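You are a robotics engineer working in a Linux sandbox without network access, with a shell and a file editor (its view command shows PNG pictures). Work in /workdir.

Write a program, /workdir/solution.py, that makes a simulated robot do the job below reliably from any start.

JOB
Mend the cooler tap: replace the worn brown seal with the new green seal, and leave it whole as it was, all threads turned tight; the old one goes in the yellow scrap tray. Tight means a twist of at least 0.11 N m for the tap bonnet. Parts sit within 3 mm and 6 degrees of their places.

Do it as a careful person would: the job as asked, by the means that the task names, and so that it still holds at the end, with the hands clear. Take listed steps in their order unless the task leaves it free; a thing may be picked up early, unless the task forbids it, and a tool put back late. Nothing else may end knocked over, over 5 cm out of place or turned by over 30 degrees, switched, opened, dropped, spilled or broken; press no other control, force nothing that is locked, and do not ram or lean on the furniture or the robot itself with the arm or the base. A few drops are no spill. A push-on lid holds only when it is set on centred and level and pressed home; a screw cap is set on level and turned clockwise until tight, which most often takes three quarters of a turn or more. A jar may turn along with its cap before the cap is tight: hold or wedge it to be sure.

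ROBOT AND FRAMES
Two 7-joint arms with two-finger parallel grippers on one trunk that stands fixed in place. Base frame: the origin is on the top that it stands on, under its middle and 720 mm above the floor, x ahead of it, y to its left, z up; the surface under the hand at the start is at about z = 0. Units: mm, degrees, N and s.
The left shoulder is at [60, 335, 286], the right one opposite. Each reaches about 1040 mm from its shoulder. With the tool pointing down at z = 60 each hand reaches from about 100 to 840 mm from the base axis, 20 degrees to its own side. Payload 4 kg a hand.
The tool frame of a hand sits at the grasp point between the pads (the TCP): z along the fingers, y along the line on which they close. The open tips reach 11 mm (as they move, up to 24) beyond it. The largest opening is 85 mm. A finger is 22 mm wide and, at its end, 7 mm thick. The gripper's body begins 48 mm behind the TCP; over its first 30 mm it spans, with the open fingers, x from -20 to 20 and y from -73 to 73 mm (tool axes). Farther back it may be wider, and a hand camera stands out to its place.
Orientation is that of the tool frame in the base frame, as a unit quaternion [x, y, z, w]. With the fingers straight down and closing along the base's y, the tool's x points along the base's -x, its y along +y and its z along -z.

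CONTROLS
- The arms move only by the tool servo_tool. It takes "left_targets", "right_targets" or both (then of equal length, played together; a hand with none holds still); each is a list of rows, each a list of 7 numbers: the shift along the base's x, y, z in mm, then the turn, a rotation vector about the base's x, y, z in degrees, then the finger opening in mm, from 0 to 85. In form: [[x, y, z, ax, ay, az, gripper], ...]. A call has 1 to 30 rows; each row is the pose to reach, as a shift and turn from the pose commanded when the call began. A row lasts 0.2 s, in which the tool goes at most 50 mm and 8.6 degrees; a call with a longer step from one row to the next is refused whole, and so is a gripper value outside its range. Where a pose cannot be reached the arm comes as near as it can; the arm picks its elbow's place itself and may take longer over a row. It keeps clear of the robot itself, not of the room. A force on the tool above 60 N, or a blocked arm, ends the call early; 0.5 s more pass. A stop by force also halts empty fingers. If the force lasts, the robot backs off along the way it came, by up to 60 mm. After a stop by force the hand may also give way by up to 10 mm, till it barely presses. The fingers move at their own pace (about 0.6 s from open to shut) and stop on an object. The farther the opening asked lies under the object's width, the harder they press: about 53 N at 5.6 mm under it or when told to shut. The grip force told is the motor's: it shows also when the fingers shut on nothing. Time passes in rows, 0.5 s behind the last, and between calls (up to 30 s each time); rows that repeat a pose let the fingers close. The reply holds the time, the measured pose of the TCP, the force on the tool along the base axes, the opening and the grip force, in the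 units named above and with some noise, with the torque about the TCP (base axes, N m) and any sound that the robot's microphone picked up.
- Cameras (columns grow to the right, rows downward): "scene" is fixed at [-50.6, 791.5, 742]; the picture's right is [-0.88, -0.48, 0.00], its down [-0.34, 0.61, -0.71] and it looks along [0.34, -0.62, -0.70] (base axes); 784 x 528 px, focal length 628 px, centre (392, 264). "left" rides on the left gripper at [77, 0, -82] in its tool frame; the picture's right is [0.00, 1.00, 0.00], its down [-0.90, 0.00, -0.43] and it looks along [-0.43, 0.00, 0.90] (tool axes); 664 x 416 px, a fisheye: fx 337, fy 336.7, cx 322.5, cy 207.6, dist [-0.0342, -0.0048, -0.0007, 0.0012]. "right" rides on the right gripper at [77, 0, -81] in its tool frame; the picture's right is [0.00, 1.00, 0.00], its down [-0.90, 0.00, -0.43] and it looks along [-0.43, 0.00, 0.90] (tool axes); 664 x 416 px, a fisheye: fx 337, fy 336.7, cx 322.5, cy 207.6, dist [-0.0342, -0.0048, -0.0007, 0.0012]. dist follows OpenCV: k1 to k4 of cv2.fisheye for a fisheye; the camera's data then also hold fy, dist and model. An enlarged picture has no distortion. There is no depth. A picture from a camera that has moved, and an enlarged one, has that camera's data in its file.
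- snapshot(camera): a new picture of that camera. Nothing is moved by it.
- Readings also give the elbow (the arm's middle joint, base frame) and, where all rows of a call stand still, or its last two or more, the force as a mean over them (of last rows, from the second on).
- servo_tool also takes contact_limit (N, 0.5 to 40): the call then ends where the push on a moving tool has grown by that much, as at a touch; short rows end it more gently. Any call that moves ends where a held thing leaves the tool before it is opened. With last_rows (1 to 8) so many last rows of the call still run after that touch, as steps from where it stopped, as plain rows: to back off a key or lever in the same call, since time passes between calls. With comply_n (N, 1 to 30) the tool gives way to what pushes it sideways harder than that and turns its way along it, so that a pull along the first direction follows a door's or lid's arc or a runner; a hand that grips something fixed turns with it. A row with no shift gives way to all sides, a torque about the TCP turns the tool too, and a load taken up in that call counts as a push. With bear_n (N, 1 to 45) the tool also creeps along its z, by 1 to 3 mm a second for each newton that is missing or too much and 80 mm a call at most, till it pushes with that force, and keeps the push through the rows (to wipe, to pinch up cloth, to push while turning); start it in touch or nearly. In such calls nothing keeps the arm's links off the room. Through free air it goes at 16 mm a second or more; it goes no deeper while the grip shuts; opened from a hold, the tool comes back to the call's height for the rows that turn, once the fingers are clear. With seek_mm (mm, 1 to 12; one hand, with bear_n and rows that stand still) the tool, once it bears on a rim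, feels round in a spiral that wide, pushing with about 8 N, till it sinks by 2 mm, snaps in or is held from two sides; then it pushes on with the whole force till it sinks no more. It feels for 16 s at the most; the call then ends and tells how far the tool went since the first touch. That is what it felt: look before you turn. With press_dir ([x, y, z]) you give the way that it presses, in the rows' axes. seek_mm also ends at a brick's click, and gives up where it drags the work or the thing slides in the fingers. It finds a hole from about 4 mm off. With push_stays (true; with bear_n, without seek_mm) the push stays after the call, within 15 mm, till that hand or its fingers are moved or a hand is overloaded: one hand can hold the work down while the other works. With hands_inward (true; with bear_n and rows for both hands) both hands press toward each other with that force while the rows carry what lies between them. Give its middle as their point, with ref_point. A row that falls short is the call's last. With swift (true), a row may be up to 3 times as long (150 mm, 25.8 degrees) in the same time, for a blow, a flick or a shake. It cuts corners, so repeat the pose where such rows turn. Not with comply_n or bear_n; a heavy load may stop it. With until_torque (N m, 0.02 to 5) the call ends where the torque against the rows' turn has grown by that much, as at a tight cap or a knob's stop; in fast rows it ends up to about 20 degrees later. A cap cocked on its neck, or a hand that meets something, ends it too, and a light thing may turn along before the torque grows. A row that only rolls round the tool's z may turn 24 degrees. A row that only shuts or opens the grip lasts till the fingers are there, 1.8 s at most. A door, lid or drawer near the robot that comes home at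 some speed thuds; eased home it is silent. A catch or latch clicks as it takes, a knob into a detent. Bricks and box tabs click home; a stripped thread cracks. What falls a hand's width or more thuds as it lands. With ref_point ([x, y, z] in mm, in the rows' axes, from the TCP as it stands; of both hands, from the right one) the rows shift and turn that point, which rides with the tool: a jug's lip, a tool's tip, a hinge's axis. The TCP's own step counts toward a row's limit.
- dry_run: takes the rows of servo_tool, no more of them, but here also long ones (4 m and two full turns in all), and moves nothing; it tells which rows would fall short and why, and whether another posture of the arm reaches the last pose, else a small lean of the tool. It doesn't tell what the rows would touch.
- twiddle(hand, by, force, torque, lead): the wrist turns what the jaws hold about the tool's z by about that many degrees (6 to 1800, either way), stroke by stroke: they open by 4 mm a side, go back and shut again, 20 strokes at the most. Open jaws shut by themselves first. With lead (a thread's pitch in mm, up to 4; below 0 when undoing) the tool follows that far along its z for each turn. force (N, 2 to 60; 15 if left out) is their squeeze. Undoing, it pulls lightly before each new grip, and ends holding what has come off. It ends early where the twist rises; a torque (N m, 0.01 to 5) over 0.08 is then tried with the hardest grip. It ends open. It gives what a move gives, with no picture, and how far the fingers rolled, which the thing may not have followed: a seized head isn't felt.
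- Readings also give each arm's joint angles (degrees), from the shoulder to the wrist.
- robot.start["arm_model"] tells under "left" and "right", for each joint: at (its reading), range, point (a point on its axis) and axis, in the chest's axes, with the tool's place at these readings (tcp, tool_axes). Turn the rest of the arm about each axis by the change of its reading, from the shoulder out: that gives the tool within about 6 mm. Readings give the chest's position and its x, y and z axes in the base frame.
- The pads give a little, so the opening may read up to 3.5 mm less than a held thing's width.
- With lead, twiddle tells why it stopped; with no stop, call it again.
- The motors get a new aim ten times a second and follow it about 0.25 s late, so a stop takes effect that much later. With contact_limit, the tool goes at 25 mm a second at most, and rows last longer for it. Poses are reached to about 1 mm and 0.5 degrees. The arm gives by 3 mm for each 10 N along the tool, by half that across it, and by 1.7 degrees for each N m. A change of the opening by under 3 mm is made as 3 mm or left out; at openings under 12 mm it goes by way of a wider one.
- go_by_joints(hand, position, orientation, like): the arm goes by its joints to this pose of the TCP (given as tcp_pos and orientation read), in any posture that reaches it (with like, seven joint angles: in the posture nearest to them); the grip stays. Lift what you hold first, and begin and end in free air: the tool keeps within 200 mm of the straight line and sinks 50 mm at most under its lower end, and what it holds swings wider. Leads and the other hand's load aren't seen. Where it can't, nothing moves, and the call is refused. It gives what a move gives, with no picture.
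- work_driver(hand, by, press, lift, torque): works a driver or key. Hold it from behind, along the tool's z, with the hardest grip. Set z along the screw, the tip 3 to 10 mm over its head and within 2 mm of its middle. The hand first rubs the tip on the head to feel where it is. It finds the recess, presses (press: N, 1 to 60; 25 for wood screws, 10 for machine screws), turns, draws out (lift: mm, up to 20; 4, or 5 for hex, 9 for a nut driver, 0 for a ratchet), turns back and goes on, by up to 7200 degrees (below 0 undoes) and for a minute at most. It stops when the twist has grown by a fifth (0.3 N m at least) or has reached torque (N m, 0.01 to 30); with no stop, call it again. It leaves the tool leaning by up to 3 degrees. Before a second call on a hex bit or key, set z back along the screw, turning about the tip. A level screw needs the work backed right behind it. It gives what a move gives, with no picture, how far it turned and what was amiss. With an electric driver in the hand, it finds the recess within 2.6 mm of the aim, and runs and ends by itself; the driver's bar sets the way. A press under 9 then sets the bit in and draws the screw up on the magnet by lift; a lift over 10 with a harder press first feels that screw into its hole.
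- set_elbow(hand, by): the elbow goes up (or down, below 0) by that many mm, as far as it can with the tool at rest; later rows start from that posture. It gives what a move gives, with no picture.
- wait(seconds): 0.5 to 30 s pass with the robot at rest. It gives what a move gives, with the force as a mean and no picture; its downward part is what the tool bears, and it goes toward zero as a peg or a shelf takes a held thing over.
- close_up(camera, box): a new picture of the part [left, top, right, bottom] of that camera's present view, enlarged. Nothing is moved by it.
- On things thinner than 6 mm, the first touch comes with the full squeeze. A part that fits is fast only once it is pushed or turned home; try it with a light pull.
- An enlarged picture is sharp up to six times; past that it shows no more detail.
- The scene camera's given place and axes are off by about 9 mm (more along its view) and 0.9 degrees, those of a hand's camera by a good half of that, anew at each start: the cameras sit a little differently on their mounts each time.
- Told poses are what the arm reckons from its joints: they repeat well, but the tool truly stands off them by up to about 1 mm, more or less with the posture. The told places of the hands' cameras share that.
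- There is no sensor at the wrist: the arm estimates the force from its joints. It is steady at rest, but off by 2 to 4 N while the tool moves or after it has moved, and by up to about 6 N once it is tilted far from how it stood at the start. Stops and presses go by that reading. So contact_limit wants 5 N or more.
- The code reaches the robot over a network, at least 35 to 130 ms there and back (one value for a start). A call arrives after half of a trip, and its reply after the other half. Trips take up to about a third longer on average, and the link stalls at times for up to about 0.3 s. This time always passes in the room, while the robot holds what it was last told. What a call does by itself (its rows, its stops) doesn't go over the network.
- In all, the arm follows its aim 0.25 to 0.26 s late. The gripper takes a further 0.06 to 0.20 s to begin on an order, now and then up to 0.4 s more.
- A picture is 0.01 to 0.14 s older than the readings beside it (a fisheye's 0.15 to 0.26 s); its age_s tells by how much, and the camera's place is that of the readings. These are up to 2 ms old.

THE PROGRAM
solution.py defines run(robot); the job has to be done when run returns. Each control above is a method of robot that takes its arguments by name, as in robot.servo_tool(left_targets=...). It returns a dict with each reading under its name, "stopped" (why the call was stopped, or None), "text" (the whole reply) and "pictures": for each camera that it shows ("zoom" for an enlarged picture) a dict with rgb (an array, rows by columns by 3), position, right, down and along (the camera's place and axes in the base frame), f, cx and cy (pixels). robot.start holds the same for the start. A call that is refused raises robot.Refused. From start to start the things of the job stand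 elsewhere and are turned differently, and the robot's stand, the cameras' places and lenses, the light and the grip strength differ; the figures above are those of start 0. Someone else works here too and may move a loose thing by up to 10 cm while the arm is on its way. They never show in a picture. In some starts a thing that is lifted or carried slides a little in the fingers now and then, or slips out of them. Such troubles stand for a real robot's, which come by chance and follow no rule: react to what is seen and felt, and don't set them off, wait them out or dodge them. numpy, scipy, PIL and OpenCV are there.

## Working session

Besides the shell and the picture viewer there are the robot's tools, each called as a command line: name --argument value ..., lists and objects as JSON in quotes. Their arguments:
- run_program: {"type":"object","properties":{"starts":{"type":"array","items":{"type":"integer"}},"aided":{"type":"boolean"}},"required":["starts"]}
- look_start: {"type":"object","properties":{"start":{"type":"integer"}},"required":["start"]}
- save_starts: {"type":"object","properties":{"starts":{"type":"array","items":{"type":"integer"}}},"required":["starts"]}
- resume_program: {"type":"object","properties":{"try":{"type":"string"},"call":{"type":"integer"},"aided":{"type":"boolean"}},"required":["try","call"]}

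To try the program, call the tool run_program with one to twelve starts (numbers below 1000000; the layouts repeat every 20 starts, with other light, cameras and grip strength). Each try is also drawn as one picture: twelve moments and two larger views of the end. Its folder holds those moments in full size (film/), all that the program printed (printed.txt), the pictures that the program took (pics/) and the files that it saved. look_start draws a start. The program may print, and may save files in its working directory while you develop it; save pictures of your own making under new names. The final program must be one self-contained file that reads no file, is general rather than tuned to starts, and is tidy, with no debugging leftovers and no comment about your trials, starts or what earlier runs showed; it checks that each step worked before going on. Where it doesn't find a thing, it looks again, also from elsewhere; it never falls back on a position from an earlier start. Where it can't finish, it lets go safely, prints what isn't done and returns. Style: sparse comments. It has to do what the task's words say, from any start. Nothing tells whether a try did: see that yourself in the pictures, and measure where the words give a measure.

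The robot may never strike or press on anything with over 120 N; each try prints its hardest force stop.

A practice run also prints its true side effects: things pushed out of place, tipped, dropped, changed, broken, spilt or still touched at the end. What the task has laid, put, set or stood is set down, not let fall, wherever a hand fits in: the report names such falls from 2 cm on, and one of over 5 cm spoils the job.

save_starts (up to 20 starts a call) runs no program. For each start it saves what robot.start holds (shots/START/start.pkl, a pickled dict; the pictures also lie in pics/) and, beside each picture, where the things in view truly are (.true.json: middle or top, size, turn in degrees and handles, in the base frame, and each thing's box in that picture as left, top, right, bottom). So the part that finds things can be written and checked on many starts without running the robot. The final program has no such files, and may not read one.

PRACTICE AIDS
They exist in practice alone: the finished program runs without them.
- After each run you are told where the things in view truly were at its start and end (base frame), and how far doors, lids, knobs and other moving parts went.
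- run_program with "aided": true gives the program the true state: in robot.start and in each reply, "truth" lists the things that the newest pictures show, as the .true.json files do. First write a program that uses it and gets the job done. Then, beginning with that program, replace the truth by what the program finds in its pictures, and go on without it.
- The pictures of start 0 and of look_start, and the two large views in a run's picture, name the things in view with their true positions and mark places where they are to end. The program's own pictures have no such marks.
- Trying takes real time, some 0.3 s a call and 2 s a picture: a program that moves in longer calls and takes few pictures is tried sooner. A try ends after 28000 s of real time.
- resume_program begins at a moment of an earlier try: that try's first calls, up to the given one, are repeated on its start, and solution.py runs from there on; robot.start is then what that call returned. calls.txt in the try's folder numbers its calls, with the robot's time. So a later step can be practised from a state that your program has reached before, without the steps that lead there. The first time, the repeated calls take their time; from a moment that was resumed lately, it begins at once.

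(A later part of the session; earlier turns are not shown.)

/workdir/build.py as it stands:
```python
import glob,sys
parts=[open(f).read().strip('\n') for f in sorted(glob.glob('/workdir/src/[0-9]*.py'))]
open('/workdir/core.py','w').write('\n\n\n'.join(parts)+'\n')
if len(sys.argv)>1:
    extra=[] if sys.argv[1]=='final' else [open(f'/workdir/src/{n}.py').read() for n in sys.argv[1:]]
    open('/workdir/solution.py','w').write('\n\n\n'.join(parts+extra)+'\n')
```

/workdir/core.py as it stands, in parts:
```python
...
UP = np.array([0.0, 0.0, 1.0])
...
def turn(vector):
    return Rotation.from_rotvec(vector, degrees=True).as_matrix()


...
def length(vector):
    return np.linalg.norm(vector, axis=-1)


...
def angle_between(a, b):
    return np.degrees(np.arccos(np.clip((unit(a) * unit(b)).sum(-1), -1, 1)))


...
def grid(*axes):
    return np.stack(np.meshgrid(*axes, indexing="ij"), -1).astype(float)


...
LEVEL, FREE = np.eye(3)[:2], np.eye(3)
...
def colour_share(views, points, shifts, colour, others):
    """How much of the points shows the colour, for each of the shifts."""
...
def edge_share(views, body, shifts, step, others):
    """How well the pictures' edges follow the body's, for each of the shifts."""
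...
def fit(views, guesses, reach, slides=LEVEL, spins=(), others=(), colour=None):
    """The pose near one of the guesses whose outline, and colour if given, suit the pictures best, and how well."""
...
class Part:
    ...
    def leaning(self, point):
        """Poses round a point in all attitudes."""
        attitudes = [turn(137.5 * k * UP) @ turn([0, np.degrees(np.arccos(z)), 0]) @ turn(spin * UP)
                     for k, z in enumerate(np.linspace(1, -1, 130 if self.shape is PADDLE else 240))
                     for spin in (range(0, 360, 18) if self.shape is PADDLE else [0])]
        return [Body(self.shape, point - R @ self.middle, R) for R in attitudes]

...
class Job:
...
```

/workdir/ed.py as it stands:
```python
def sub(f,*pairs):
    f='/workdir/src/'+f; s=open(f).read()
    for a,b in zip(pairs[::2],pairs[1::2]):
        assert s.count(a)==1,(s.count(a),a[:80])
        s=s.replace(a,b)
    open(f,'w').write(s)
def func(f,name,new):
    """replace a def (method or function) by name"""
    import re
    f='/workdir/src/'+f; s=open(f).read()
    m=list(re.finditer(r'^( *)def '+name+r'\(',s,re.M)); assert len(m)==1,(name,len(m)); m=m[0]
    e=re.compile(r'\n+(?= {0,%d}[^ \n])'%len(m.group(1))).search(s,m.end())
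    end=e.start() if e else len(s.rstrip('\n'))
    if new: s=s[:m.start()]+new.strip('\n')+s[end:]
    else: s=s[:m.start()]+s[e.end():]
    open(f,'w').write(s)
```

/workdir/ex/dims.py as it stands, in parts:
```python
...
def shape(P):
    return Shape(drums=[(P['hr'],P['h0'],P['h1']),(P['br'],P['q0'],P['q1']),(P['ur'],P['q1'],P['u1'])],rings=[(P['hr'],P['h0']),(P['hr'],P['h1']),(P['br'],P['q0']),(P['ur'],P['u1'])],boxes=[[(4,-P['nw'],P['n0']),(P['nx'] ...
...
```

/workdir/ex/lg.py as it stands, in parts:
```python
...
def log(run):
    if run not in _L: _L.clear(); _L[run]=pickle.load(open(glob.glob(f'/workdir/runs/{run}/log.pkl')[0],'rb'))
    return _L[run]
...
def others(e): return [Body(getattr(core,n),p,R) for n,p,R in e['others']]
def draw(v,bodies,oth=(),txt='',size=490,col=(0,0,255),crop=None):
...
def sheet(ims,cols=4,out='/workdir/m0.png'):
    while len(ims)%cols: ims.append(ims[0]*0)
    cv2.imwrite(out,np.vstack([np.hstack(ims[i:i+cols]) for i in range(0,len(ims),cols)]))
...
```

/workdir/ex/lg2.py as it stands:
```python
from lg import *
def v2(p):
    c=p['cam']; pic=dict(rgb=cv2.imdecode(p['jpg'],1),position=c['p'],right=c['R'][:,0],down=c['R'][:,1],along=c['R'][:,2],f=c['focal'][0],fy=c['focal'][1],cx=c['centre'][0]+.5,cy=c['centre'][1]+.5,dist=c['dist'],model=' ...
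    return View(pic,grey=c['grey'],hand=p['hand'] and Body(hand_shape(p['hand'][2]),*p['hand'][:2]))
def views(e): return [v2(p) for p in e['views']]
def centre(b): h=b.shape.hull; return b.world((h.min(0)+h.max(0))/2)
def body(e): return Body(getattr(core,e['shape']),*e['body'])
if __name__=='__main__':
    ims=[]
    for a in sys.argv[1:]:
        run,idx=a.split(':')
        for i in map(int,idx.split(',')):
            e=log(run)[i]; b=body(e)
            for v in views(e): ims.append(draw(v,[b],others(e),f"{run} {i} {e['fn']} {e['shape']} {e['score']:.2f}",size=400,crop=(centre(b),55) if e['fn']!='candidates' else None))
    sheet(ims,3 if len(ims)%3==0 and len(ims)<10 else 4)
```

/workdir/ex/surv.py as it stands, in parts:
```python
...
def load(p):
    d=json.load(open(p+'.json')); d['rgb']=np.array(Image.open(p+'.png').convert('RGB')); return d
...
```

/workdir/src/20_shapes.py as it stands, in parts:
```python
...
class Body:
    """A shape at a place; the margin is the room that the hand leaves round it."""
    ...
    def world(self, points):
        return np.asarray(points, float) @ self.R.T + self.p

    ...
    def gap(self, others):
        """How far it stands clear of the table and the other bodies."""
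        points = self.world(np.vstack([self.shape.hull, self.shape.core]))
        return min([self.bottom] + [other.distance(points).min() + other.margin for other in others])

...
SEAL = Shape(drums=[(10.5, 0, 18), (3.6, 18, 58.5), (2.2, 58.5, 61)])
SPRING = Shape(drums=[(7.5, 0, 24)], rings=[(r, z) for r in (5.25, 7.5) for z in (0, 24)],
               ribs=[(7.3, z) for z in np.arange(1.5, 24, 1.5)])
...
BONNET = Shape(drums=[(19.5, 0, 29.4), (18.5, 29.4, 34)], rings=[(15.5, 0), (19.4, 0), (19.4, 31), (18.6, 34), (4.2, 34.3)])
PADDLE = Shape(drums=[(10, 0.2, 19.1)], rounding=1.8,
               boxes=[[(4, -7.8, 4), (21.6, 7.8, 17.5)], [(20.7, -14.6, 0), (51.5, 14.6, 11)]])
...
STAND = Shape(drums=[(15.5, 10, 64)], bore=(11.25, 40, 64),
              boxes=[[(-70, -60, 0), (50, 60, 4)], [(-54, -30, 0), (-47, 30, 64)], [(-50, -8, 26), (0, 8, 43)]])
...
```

View /workdir/m0.png

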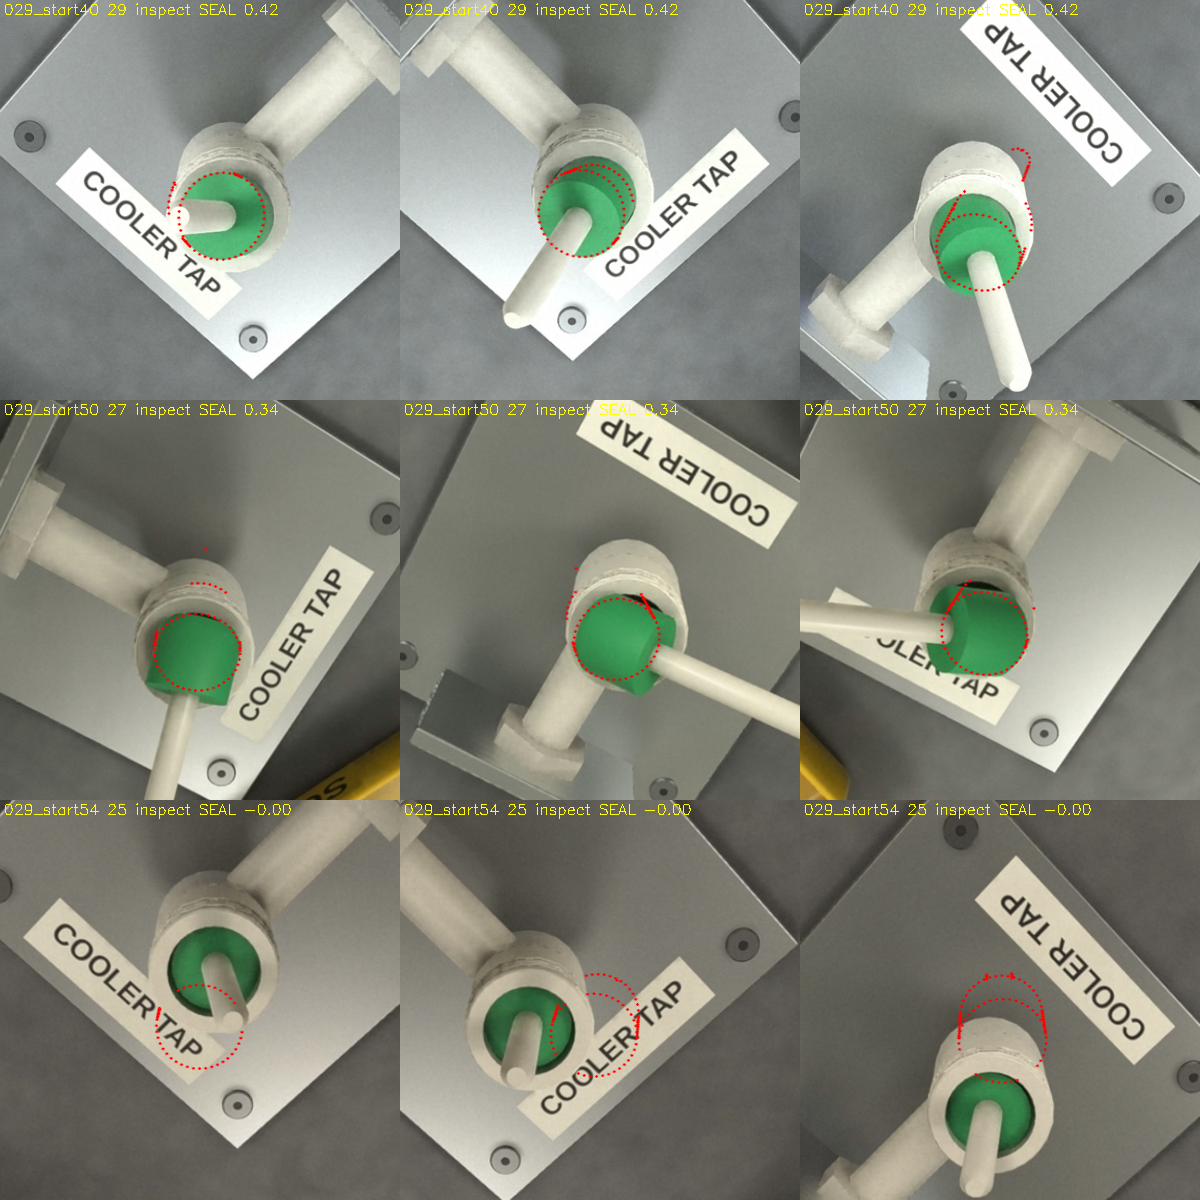

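```bash
cd /workdir; cat > ex/p1.py <<'E'
from lg2 import *
class R: start=pickle.load(open('/workdir/shots/0/start.pkl','rb'))
J=Job(R); N={'blue tap paddle':0,'tap bonnet':1,'tap spring':2,'worn brown seal':3,'new green seal':4}
def one(a):
    run,i=a.split(':'); e=log(run)[int(i)]; part=J.parts[N[e['name']]]; V=views(e); O=others(e); t=np.array(e['truth']['centre'],float); t0=time.time()
    st=[o for o in O if o.shape is STAND][0]
    place=st.p+(part.seat+part.middle[2]+12)*UP
    c,u=fit(V,part.leaning(place),26,FREE,FREE,O,part.colour)
    print(a,f"free {u:.2f} err {centre(c)-t} p {c.p-st.p} tilt {angle_between(c.R[:,2],UP):.0f} true {e['truth']['tilt']} gap {c.gap(O):.1f} {time.time()-t0:.0f}s")
    return [draw(v,[c],O,a,size=400,crop=(centre(c),55)) for v in V]
from multiprocessing import Pool
sheet(sum(Pool(2).map(one,sys.argv[1:],1),[]),3)
E
cd ex; python3 p1.py 029_start40:29 029_start50:27 029_start54:25
```

```text
029_start50:27 free 0.35 err [  5.8  -9.5 -36. ] p [ 0.6 -3.6 71. ] tilt 156 true 63 gap -5.5 24s
029_start40:29 free 0.49 err [ -0.7  -9.7 -41.8] p [ 0.5  3.9 74.4] tilt 172 true 20 gap -6.9 22s
029_start54:25 free 0.56 err [ -8.2   3.9 -38.1] p [ 0.1  0.4 64.4] tilt 166 true 5 gap -9.2 16s
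```

View /workdir/m0.png

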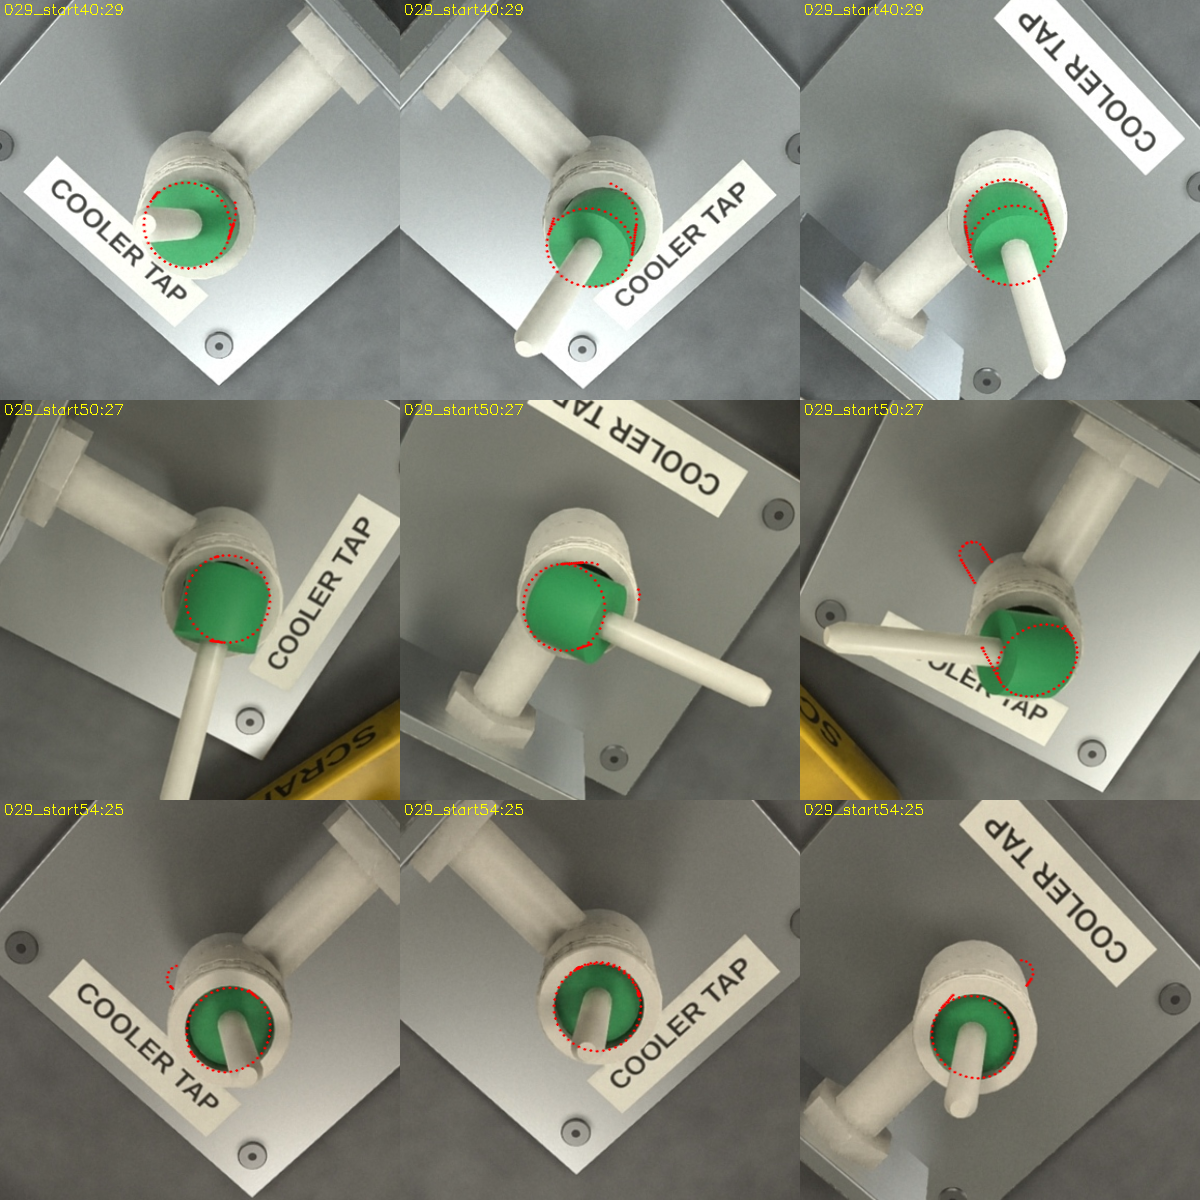

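```bash
cd /workdir; cat > ex/p2.py <<'E'
from lg2 import *
class R: start=pickle.load(open('/workdir/shots/0/start.pkl','rb'))
J=Job(R); N={'blue tap paddle':0,'tap bonnet':1,'tap spring':2,'worn brown seal':3,'new green seal':4}
def one(a):
    run,i=a.split(':'); e=log(run)[int(i)]; part=J.parts[N[e['name']]]; V=views(e); O=others(e); t=np.array(e['truth']['centre'],float); t0=time.time()
    st=[o for o in O if o.shape is STAND][0]
    place=st.p+(part.seat+part.middle[2]+12)*UP
    G=part.leaning(place); out=[]
    for g in G:
        step=2.6; cells=10
        shifts = grid(*[np.arange(-cells, cells + 1) * step] * 3).reshape(-1, 3)
        core_=g.world(g.shape.core)
        shifts = shifts[colour_share(V, core_[::5], shifts, part.colour, ()) > 0.15]
        w = np.minimum(colour_share(V, core_, shifts, part.colour, O) / 0.5, 1)
        s=w*edge_share(V,g,shifts,step,O); b=Body(g.shape,g.p+shifts[np.argmax(s)],g.R)
        out.append((s.max(),length(centre(b)-t),angle_between(b.R[:,2],UP),b.gap(O),b))
    out.sort(key=lambda o:-o[0]); txt=a+'\n'
    for k,o in enumerate(out):
        if k<6 or o[1]<6: txt+=f'  {k} s {o[0]:.2f} err {o[1]:.1f} tilt {o[2]:.0f} gap {o[3]:.1f}\n'
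    b=[o for o in out if o[1]<6][0][4]
    c,u=fit(V,[b],3,FREE,FREE,O,part.colour)
    print(txt,f"true {u:.2f} err {centre(c)-t} p {c.p-st.p} tilt {angle_between(c.R[:,2],UP):.0f} true {e['truth']['tilt']} gap {c.gap(O):.1f} {time.time()-t0:.0f}s")
    return [draw(v,[c],O,a,size=400,crop=(centre(c),55)) for v in V]
from multiprocessing import Pool
sheet(sum(Pool(2).map(one,sys.argv[1:],1),[]),3)
E
cd ex; python3 p2.py 029_start40:29 029_start50:27 029_start54:25
```

```text
029_start50:27
  0 s 0.43 err 45.2 tilt 180 gap -8.9
  1 s 0.40 err 46.0 tilt 173 gap -9.1
  2 s 0.40 err 45.0 tilt 170 gap -9.0
  3 s 0.39 err 40.1 tilt 163 gap -6.1
  4 s 0.39 err 41.7 tilt 167 gap -6.3
  5 s 0.38 err 37.4 tilt 148 gap -2.1
  23 s 0.25 err 3.0 tilt 78 gap 1.1
  24 s 0.25 err 5.2 tilt 68 gap -0.5
  26 s 0.24 err 2.7 tilt 61 gap 0.6
  40 s 0.20 err 3.3 tilt 72 gap 0.4
  49 s 0.19 err 3.5 tilt 48 gap -1.6
  63 s 0.18 err 3.2 tilt 56 gap -0.9
  76 s 0.17 err 4.3 tilt 105 gap 11.8
  78 s 0.16 err 3.8 tilt 116 gap 9.6
  82 s 0.16 err 4.1 tilt 74 gap -1.8
  91 s 0.15 err 5.3 tilt 65 gap -1.3
  98 s 0.14 err 1.1 tilt 98 gap 7.2
  156 s 0.10 err 4.8 tilt 58 gap -2.1
 true 0.34 err [-0.8  0.2  0.2] p [ 2.6 -9.1 67.3] tilt 67 true 63 gap -0.4 19s
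029_start40:29
  0 s 0.53 err 45.1 tilt 180 gap -6.3
  1 s 0.49 err 47.7 tilt 173 gap -9.1
  2 s 0.45 err 42.6 tilt 170 gap -6.9
  3 s 0.43 err 43.0 tilt 165 gap -7.2
  4 s 0.43 err 44.3 tilt 167 gap -6.3
  5 s 0.39 err 44.5 tilt 163 gap -5.2
  12 s 0.32 err 5.1 tilt 13 gap -0.8
  22 s 0.27 err 1.3 tilt 18 gap -1.8
  24 s 0.27 err 5.6 tilt 21 gap -1.8
  25 s 0.26 err 3.1 tilt 33 gap -2.1
  26 s 0.26 err 3.2 tilt 7 gap -2.1
  31 s 0.23 err 4.8 tilt 0 gap -1.9
  32 s 0.23 err 2.1 tilt 43 gap -1.5
  36 s 0.22 err 3.2 tilt 37 gap -1.6
  43 s 0.20 err 3.4 tilt 48 gap -2.0
  49 s 0.19 err 4.7 tilt 51 gap -1.9
  97 s 0.12 err 6.0 tilt 41 gap -1.5
  145 s 0.09 err 5.9 tilt 74 gap -1.0
 true 0.46 err [-0.2 -0.9  0.2] p [-0.8 -1.3 57.5] tilt 20 true 20 gap -0.5 18s
029_start54:25
  0 s 0.67 err 36.8 tilt 180 gap -11.5
  1 s 0.64 err 39.9 tilt 170 gap -11.3
  2 s 0.61 err 36.6 tilt 173 gap -11.7
  3 s 0.57 err 39.9 tilt 163 gap -7.2
  4 s 0.56 err 39.2 tilt 167 gap -9.0
  5 s 0.54 err 39.7 tilt 165 gap -9.1
  18 s 0.35 err 2.1 tilt 0 gap -1.8
  21 s 0.34 err 1.9 tilt 17 gap -2.1
  22 s 0.33 err 1.3 tilt 13 gap -1.8
  26 s 0.32 err 3.3 tilt 10 gap -2.1
  35 s 0.25 err 3.8 tilt 21 gap -1.8
  42 s 0.22 err 4.4 tilt 30 gap -2.1
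  45 s 0.22 err 5.4 tilt 15 gap -2.1
  54 s 0.20 err 4.5 tilt 37 gap -2.0
  56 s 0.19 err 5.7 tilt 18 gap -1.9
  60 s 0.18 err 5.0 tilt 41 gap -2.1
  67 s 0.16 err 5.6 tilt 33 gap -2.0
  75 s 0.15 err 4.1 tilt 34 gap -1.9
  83 s 0.13 err 5.6 tilt 46 gap -2.1
 true 0.47 err [-0.9 -1.   1.1] p [-1.3  0.7 43.7] tilt 5 true 5 gap -0.7 15s
```

```bash
cd /workdir; cat > /tmp/e1.py <<'E'
from ed import *
func('60_room.py','leaning','''
    def leaning(self, point):
        """Poses round a point in all attitudes; a spring is alike at both ends, and a seal does not rest on its stem."""
        count, lowest, spins = {PADDLE: (130, -1, range(0, 360, 18)), SEAL: (240, -0.5, [0]), SPRING: (140, 0, [0]),
                                BONNET: (240, -1, [0])}[self.shape]
        attitudes = [turn(137.5 * k * UP) @ turn([0, np.degrees(np.arccos(z)), 0]) @ turn(spin * UP)
                     for k, z in enumerate(np.linspace(1, lowest, count)) for spin in spins]
        return [Body(self.shape, point - R @ self.middle, R) for R in attitudes]
''')
E
PYTHONPATH=. python3 /tmp/e1.py; python3 build.py; cd ex;  python3 p1.py 029_start40:29 029_start50:27 029_start54:25
```

```text
029_start50:27 free 0.40 err [-0.8 -0.1  0.3] p [ 2.4 -8.5 65.4] tilt 63 true 63 gap -0.5 27s
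029_start40:29 free 0.48 err [-0.2 -0.9  0.2] p [-1.  -1.5 57.6] tilt 20 true 20 gap -0.5 24s
029_start54:25 free 0.47 err [-0.9 -1.   1.9] p [-1.5  0.9 44.5] tilt 6 true 5 gap -0.9 20s
```

View /workdir/m0.png

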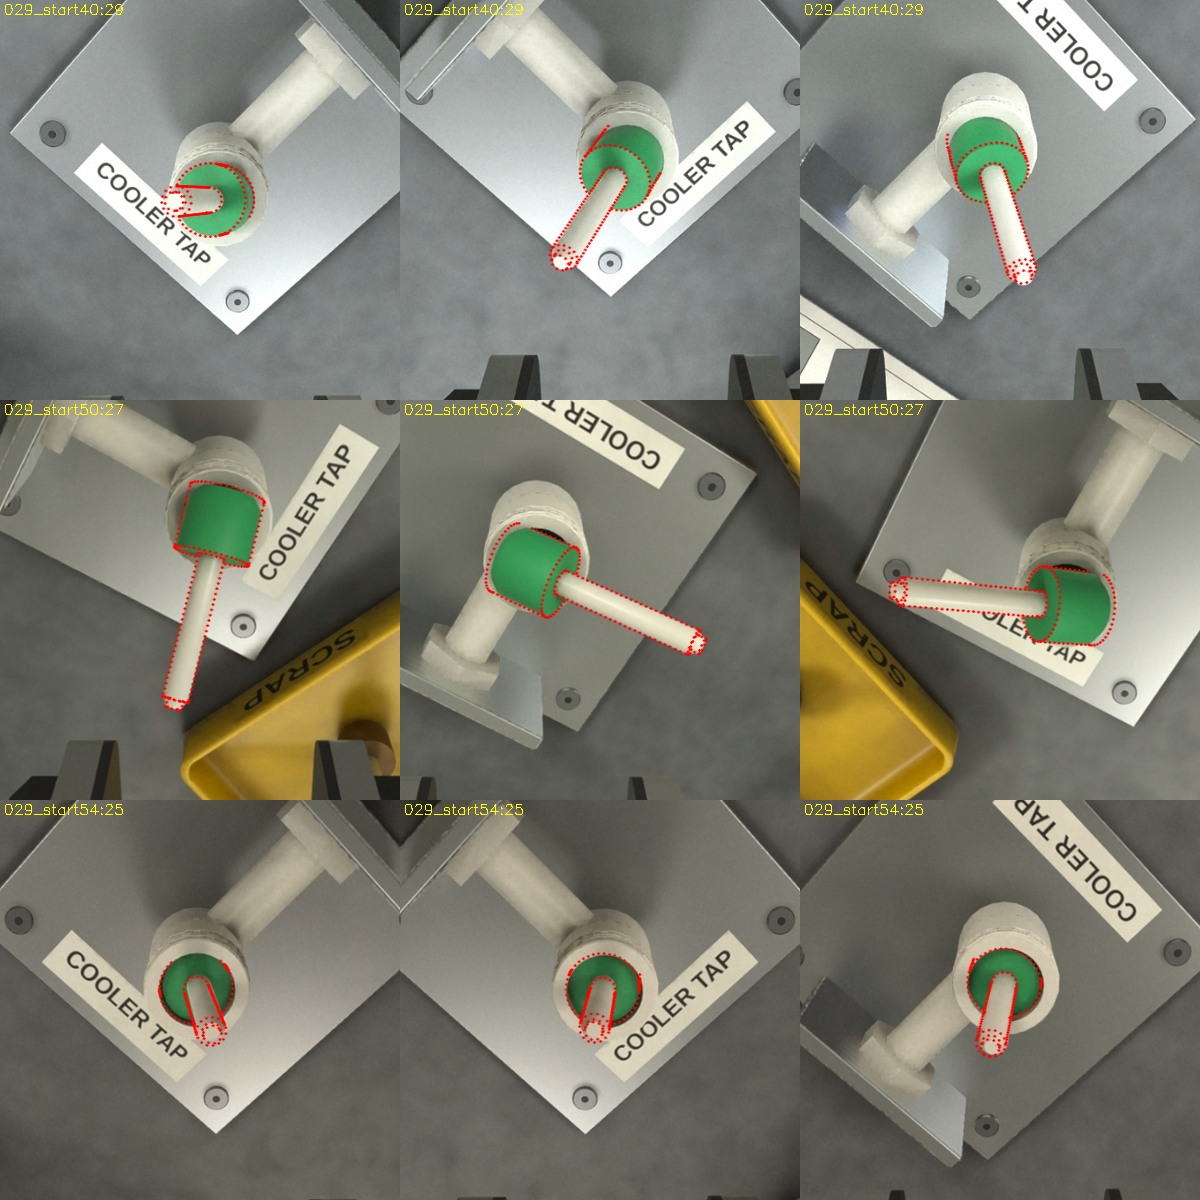

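```bash
cd /workdir; grep -nE "PROVOKED|fit inspect|fit track|search|trying|pick|set_down|MOVED" runs/029_start46/printed.txt | cut -c1-220 | sed -n 1,70p; grep -E "^#(34[6-9]|35[0-3]|38[7-9]|39[0-2]) " runs/029_start46/trace.txt | cut -c1-330
```

```text
10:[   86 #56] set_down -> True right [159.6 160.2 150. ] -63 0  | blue tap paddle [139.0, 155.0, 10.0] tilt 0 yaw -76.0
16:[  181 #101] set_down -> True right [160.2  20.3 149.9] 46 0  | tap bonnet [159.0, 19.0, 17.0] tilt 0 yaw -43.0
20:[  212 #123] set_down -> True right [439.6 -19.  150.2] 6 0  | tap spring [439.0, -21.0, 12.0] tilt 0 yaw -114.0
25:[  245 #148] set_down -> True right [307.5  80.8 150.4] 1 0  | worn brown seal [308.0, 80.0, 35.0] tilt 0 yaw -104.0
27:[  247 #153] fit track SEAL 1 4 p [309.   80.2   4. ] yaw 175.6 tilt 0 score 0.57 err [ 1.   0.2 -0.5] -104.0 0 cpu 0.7 log 7
28:[  247 #153] fit track SEAL 1 73 p [309.   80.2   4. ] yaw -0.4 tilt 0 score 0.57 err [ 1.   0.2 -0.5] -104.0 0 cpu 1.1 log 8
30:[  247 #153] pick -> False right [309.1  79.9 189.9] 1 0  | 
31:[  257 #158] fit track SEAL 1 4 p [407.2 329.4   0. ] yaw 13.6 tilt 0 score 0.67 err [ 1.2  0.4 -0.5] 110.0 0 cpu 0.7 log 9
32:[  257 #158] fit track SEAL 1 73 p [407.2 329.4   0. ] yaw -3.0 tilt 0 score 0.67 err [ 1.2  0.4 -0.5] 110.0 0 cpu 1.0 log 10
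33:[  264 #162] fit track SEAL 1 4 p [407.5 329.5   0. ] yaw 4.8 tilt 0 score 0.64 err [ 1.5  0.5 -0.5] 110.0 0 cpu 0.7 log 11
34:[  264 #162] fit track SEAL 1 73 p [407.5 329.5   0. ] yaw -5.6 tilt 0 score 0.64 err [ 1.5  0.5 -0.5] 110.0 0 cpu 0.9 log 12
35:[  272 #165] pick -> True right [396.  317.7 149.8] -18 15  | new green seal [398.0, 319.0, 127.0] tilt 0 yaw 109.0
37:[  285 #173] set_down -> True right [525.6 -43.7 150.2] -17 16  | new green seal [538.0, -41.0, 31.0] tilt 0 yaw 80.0
39:[  306 #193] fit inspect SEAL 3 73 p [539.7 -40.9   0. ] yaw 4.8 tilt 0 score 0.51 err [ 1.7  0.1 -0.5] 80.0 0 cpu 3.5 log 15
40:[  306 #193] search -> None right [538.7 -40.6 139.5] -106 0  | new green seal [538.0, -41.0, 31.0] tilt 0 yaw 80.0
41:[  312 #198] fit track SEAL 1 4 p [539.  -40.9   0. ] yaw 19.2 tilt 0 score 0.59 err [ 1.   0.1 -0.5] 80.0 0 cpu 0.8 log 16
42:[  312 #198] fit track SEAL 1 73 p [539.  -40.9   0. ] yaw -3.0 tilt 0 score 0.59 err [ 1.   0.1 -0.5] 80.0 0 cpu 1.2 log 17
43:[  319 #202] fit track SEAL 1 4 p [539.  -41.2   0. ] yaw 6.4 tilt 0 score 0.55 err [ 1.  -0.2 -0.5] 80.0 0 cpu 0.7 log 18
44:[  319 #202] fit track SEAL 1 73 p [539.  -41.2   0. ] yaw -4.8 tilt 0 score 0.54 err [ 1.  -0.2 -0.5] 80.0 0 cpu 0.9 log 19
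45:[  327 #205] pick -> True right [539.4 -41.5 149.4] -76 0  | new green seal [539.0, -42.0, 126.0] tilt 0 yaw 79.0
46:[  331 #207] servo_tool {} right [316.9, 262.0, 150.1] F [0.0, 0.3, 1.2] Tz 0.13 w 28.7 [ 57  57 -28  48  24  79 -15] PROVOKED: the held thing left the tool  
47:a part slipped out of the fingers; trying again
48:[  354 #229] fit inspect SEAL 3 240 p [290.5 298.   80.4] yaw -10.9 tilt 16 score 0.0 err [116.4 111.9  99.6] -78.0 90 cpu 4.6 log 20
50:[  386 #254] fit inspect SEAL 3 73 p [200.  200.5  10.5] yaw -167.3 tilt 90 score 0.46 err [1.3 0.8 0.5] -78.0 90 cpu 2.6 log 22
51:[  386 #254] search -> None right [192.2 198.6 143.5] 104 0  | new green seal [169.0, 193.0, 10.0] tilt 90 yaw -78.0
52:[  386 #254] pick -> False right [192.2 198.6 143.5] 104 0  | 
53:[  399 #259] fit track SEAL 1 12 p [199.8 200.1  10.5] yaw -167.4 tilt 90 score 0.5 err [1.  0.4 0.5] -78.0 90 cpu 0.8 log 23
54:[  399 #259] fit track SEAL 1 73 p [199.8 200.1  10.5] yaw -167.4 tilt 90 score 0.5 err [1.  0.4 0.5] -78.0 90 cpu 1.1 log 24
55:[  406 #263] fit track SEAL 1 12 p [199.9 199.9  10.5] yaw -167.4 tilt 90 score 0.51 err [1.2 0.3 0.5] -78.0 90 cpu 0.8 log 25
56:[  406 #263] fit track SEAL 1 73 p [199.9 199.9  10.5] yaw -167.4 tilt 90 score 0.51 err [1.2 0.3 0.5] -78.0 90 cpu 1.0 log 26
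57:[  419 #269] pick -> True right [191.1 197.  150. ] -63 0  | new green seal [171.0, 192.0, 133.0] tilt 90 yaw -78.0
58:[  426 #271] servo_tool {} right [562.5, -12.7, 149.6] F [0.4, 0.1, 1.2] Tz 0.14 w 39.7 [ 49  49  36  67 -28  72 -45] PROVOKED: the held thing left the tool thud 
59:a part slipped out of the fingers; trying again
60:[  428 #272] MOVED new green seal [510.0, 11.0, 14.0] [499.0, -8.0, 10.0] tilt 90 yaw 60.0
62:[  446 #293] fit inspect SEAL 3 73 p [526.7 -22.8  10.5] yaw 150.5 tilt 90 score 0.45 err [1.2 0.2 0.5] 60.0 90 cpu 3.1 log 28
63:[  446 #293] search -> None right [517.  -18.4 140.6] 101 0  | new green seal [499.0, -8.0, 10.0] tilt 90 yaw 60.0
64:[  460 #299] fit track SEAL 1 13 p [526.4 -23.2  10.5] yaw 150.4 tilt 90 score 0.45 err [ 0.8 -0.1  0.5] 60.0 90 cpu 0.7 log 29
65:[  460 #299] fit track SEAL 1 73 p [526.4 -23.2  10.5] yaw 150.4 tilt 90 score 0.45 err [ 0.8 -0.1  0.5] 60.0 90 cpu 1.0 log 30
66:[  468 #303] fit track SEAL 1 13 p [526.9 -23.3  10.5] yaw 150.6 tilt 90 score 0.44 err [ 1.3 -0.3  0.5] 60.0 90 cpu 0.9 log 31
67:[  468 #303] fit track SEAL 1 73 p [526.9 -23.3  10.5] yaw 150.6 tilt 90 score 0.44 err [ 1.3 -0.3  0.5] 60.0 90 cpu 0.9 log 32
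68:[  480 #309] pick -> True right [476.    5.5 150.2] -68 46  | new green seal [471.0, 8.0, 134.0] tilt 90 yaw 61.0
69:[  486 #312] servo_tool {} right [488.0, 0.9, 149.9] F [1.5, -0.1, 0.4] Tz 0.27 w 39.7 [ 14  39 -39  92  34  50 -30] PROVOKED: the held thing left the tool thud 
70:a part slipped out of the fingers; trying again
71:[  489 #313] MOVED new green seal [348.0, 9.0, 26.0] [327.0, 4.0, 10.0] tilt 90 yaw 84.0
75:[  518 #338] fit inspect SEAL 3 73 p [359.    1.2  10.5] yaw 174.3 tilt 90 score 0.46 err [1.6 0.2 0.5] 84.0 90 cpu 3.2 log 43
76:[  518 #338] search -> None right [348.3   1.9 140.9] -94 0  | new green seal [327.0, 4.0, 10.0] tilt 90 yaw 84.0
77:[  518 #338] pick -> False right [348.3   1.9 140.9] -94 0  | 
78:[  528 #343] fit track SEAL 1 12 p [359.7   1.4  10.5] yaw 174.1 tilt 90 score 0.51 err [2.4 0.5 0.5] 84.0 90 cpu 0.8 log 44
79:[  528 #343] fit track SEAL 1 73 p [359.7   1.4  10.5] yaw 174.2 tilt 90 score 0.51 err [2.4 0.5 0.5] 84.0 90 cpu 1.0 log 45
80:[  536 #347] fit track SEAL 1 12 p [359.7   1.4  10.5] yaw 174.2 tilt 90 score 0.5 err [2.4 0.4 0.5] 84.0 90 cpu 0.7 log 46
81:[  536 #347] fit track SEAL 1 73 p [359.7   1.4  10.5] yaw 174.2 tilt 90 score 0.5 err [2.4 0.4 0.5] 84.0 90 cpu 0.8 log 47
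82:the fingers missed the new seal; trying again
85:[  578 #378] fit inspect SEAL 3 73 p [360.3   1.9  10.5] yaw 174.3 tilt 90 score 0.46 err [1.9 0.9 0.5] 84.0 90 cpu 3.1 log 60
86:[  578 #378] search -> None right [351.4   3.6 142.9] 101 0  | new green seal [328.0, 4.0, 10.0] tilt 90 yaw 84.0
87:[  578 #378] pick -> False right [351.4   3.6 142.9] 101 0  | 
88:[  587 #383] fit track SEAL 1 12 p [360.5   2.2  10.5] yaw 174.3 tilt 90 score 0.51 err [2.2 1.2 0.5] 84.0 90 cpu 0.8 log 61
89:[  587 #383] fit track SEAL 1 73 p [360.5   2.1  10.5] yaw 174.2 tilt 90 score 0.51 err [2.2 1.2 0.5] 84.0 90 cpu 1.0 log 62
90:[  594 #387] fit track SEAL 1 12 p [360.7   2.5  10.5] yaw 174.4 tilt 90 score 0.5 err [2.4 1.5 0.5] 84.0 90 cpu 0.8 log 63
91:[  594 #387] fit track SEAL 1 73 p [360.7   2.5  10.5] yaw 174.4 tilt 90 score 0.5 err [2.4 1.5 0.5] 84.0 90 cpu 0.8 log 64
92:the fingers missed the new seal; trying again
96:[  636 #418] fit inspect SEAL 3 73 p [361.8   2.8  10.5] yaw 174.5 tilt 90 score 0.44 err [1.5 0.7 0.5] 84.0 90 cpu 3.3 log 77
97:[  636 #418] fit inspect SEAL 3 240 p [361.8   2.8  10. ] yaw -106.4 tilt 90 score 0.44 err [1.4 0.8 0.2] 84.0 90 cpu 16.0 log 78
98:[  636 #418] search -> None right [353.3   4.8 142.8] 101 0  | new green seal [330.0, 5.0, 10.0] tilt 90 yaw 84.0
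99:[  636 #418] pick -> False right [353.3   4.8 142.8] 101 0  | 
100:[  667 #424] fit track SEAL 1 12 p [361.8   3.7  10.5] yaw 174.4 tilt 90 score 0.55 err [1.4 1.7 0.5] 84.0 90 cpu 0.8 log 79
101:[  667 #424] fit track SEAL 1 73 p [361.8   3.7  10.5] yaw 174.4 tilt 90 score 0.55 err [1.4 1.7 0.5] 84.0 90 cpu 1.1 log 80
102:[  674 #428] fit track SEAL 1 12 p [361.2   3.2  10.5] yaw 174.4 tilt 90 score 0.54 err [0.8 1.2 0.5] 84.0 90 cpu 0.8 log 81
103:[  674 #428] fit track SEAL 1 73 p [361.3   3.3  10.5] yaw 174.4 tilt 90 score 0.54 err [0.9 1.2 0.5] 84.0 90 cpu 0.8 log 82
104:the fingers missed the new seal; trying again
107:[  710 #458] fit inspect SEAL 3 73 p [362.8   3.3  10.5] yaw 174.1 tilt 90 score 0.43 err [1.5 0.4 0.5] 84.0 90 cpu 3.0 log 86
#348 t539 go/settle servo_tool right [328.3, -10.5, 65.6] F[0.6, 0.8, 1.0] T[-0.27, 0.0, 0.12] w83.5 j[ 28  33 -19 123   0  15  41] | pad[138.0, 155.0, 10.0]/0 bon[159.0, 19.0, 17.0]/0 spr[438.0, -22.0, 12.0]/0 wor[308.0, 80.0, 35.0]/0 new[327.0, 4.0, 10.0]/90 
#349 t540 go/settle servo_tool right [329.4, -9.9, 65.4] F[0.6, 0.7, 0.3] T[-0.23, 0.0, 0.1] w83.5 j[ 28  33 -19 122   0  15  41] | pad[138.0, 155.0, 10.0]/0 bon[159.0, 19.0, 17.0]/0 spr[438.0, -22.0, 12.0]/0 wor[308.0, 80.0, 35.0]/0 new[327.0, 4.0, 10.0]/90 
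#350 t541 go/settle servo_tool right [328.5, -9.7, 65.4] F[0.6, 0.6, 1.0] T[-0.21, 0.0, 0.1] w83.5 j[ 29  33 -19 122   0  15  41] | pad[138.0, 155.0, 10.0]/0 bon[159.0, 19.0, 17.0]/0 spr[438.0, -22.0, 12.0]/0 wor[308.0, 80.0, 35.0]/0 new[327.0, 4.0, 10.0]/90 
#351 t544 go/close_on servo_tool right [329.3, 1.3, 21.7] F[-0.1, 0.1, 1.0] T[-0.14, -0.17, 0.19] w83.5 j[ 33  39 -15 122   1   8  39] | pad[138.0, 155.0, 10.0]/0 bon[159.0, 19.0, 17.0]/0 spr[438.0, -22.0, 12.0]/0 wor[308.0, 80.0, 35.0]/0 new[327.0, 4.0, 10.0]/90 
#352 t546 nudge/grip servo_tool right [328.9, 1.7, 23.5] F[-0.5, 1.4, 5.6] T[-0.13, 0.05, 0.09] w50.8 j[ 33  39 -15 122   1   8  39] | pad[138.0, 155.0, 10.0]/0 bon[159.0, 19.0, 17.0]/0 spr[438.0, -22.0, 12.0]/0 wor[308.0, 80.0, 35.0]/0 new[328.0, 4.0, 10.0]/90 
#353 t547 nudge/grip servo_tool right [328.9, 1.5, 23.4] F[0.1, 0.4, 0.9] T[-0.12, 0.0, 0.1] w83.5 j[ 33  39 -15 122   1   8  39] | pad[138.0, 155.0, 10.0]/0 bon[159.0, 19.0, 17.0]/0 spr[438.0, -22.0, 12.0]/0 wor[308.0, 80.0, 35.0]/0 new[328.0, 4.0, 10.0]/90 
#388 t597 go/settle servo_tool right [329.3, -8.8, 65.3] F[1.2, 0.8, 0.3] T[-0.26, 0.18, 0.32] w83.5 j[ 28  33 -20 122   4  15  37] | pad[138.0, 155.0, 10.0]/0 bon[159.0, 19.0, 17.0]/0 spr[438.0, -22.0, 12.0]/0 wor[308.0, 80.0, 35.0]/0 new[328.0, 4.0, 10.0]/90 
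#389 t598 go/settle servo_tool right [330.3, -8.7, 66.1] F[0.2, 1.1, 0.0] T[-0.29, 0.04, 0.24] w83.5 j[ 28  33 -20 122   4  15  37] | pad[138.0, 155.0, 10.0]/0 bon[159.0, 19.0, 17.0]/0 spr[438.0, -22.0, 12.0]/0 wor[308.0, 80.0, 35.0]/0 new[328.0, 4.0, 10.0]/90 
#390 t600 go/settle servo_tool right [328.9, -9.7, 65.3] F[-0.2, 0.7, 0.6] T[-0.23, -0.07, 0.19] w83.5 j[ 28  33 -20 123   4  14  37] | pad[138.0, 155.0, 10.0]/0 bon[159.0, 19.0, 17.0]/0 spr[438.0, -22.0, 12.0]/0 wor[308.0, 80.0, 35.0]/0 new[328.0, 4.0, 10.0]/90 
#391 t602 go/close_on servo_tool right [330.2, 2.3, 21.9] F[-0.2, 0.9, 1.3] T[-0.26, 0.0, 0.27] w83.5 j[ 32  40 -17 122   5   8  36] | pad[138.0, 155.0, 10.0]/0 bon[159.0, 19.0, 17.0]/0 spr[438.0, -22.0, 12.0]/0 wor[308.0, 80.0, 35.0]/0 new[328.0, 4.0, 10.0]/90 
#392 t604 nudge/grip servo_tool right [331.0, 2.8, 23.5] F[0.0, -0.2, 4.5] T[-0.27, 0.03, 0.3] w50.8 j[ 31  40 -17 122   5   9  36] | pad[138.0, 155.0, 10.0]/0 bon[159.0, 19.0, 17.0]/0 spr[438.0, -22.0, 12.0]/0 wor[308.0, 81.0, 35.0]/0 new[330.0, 5.0, 10.0]/90 
```

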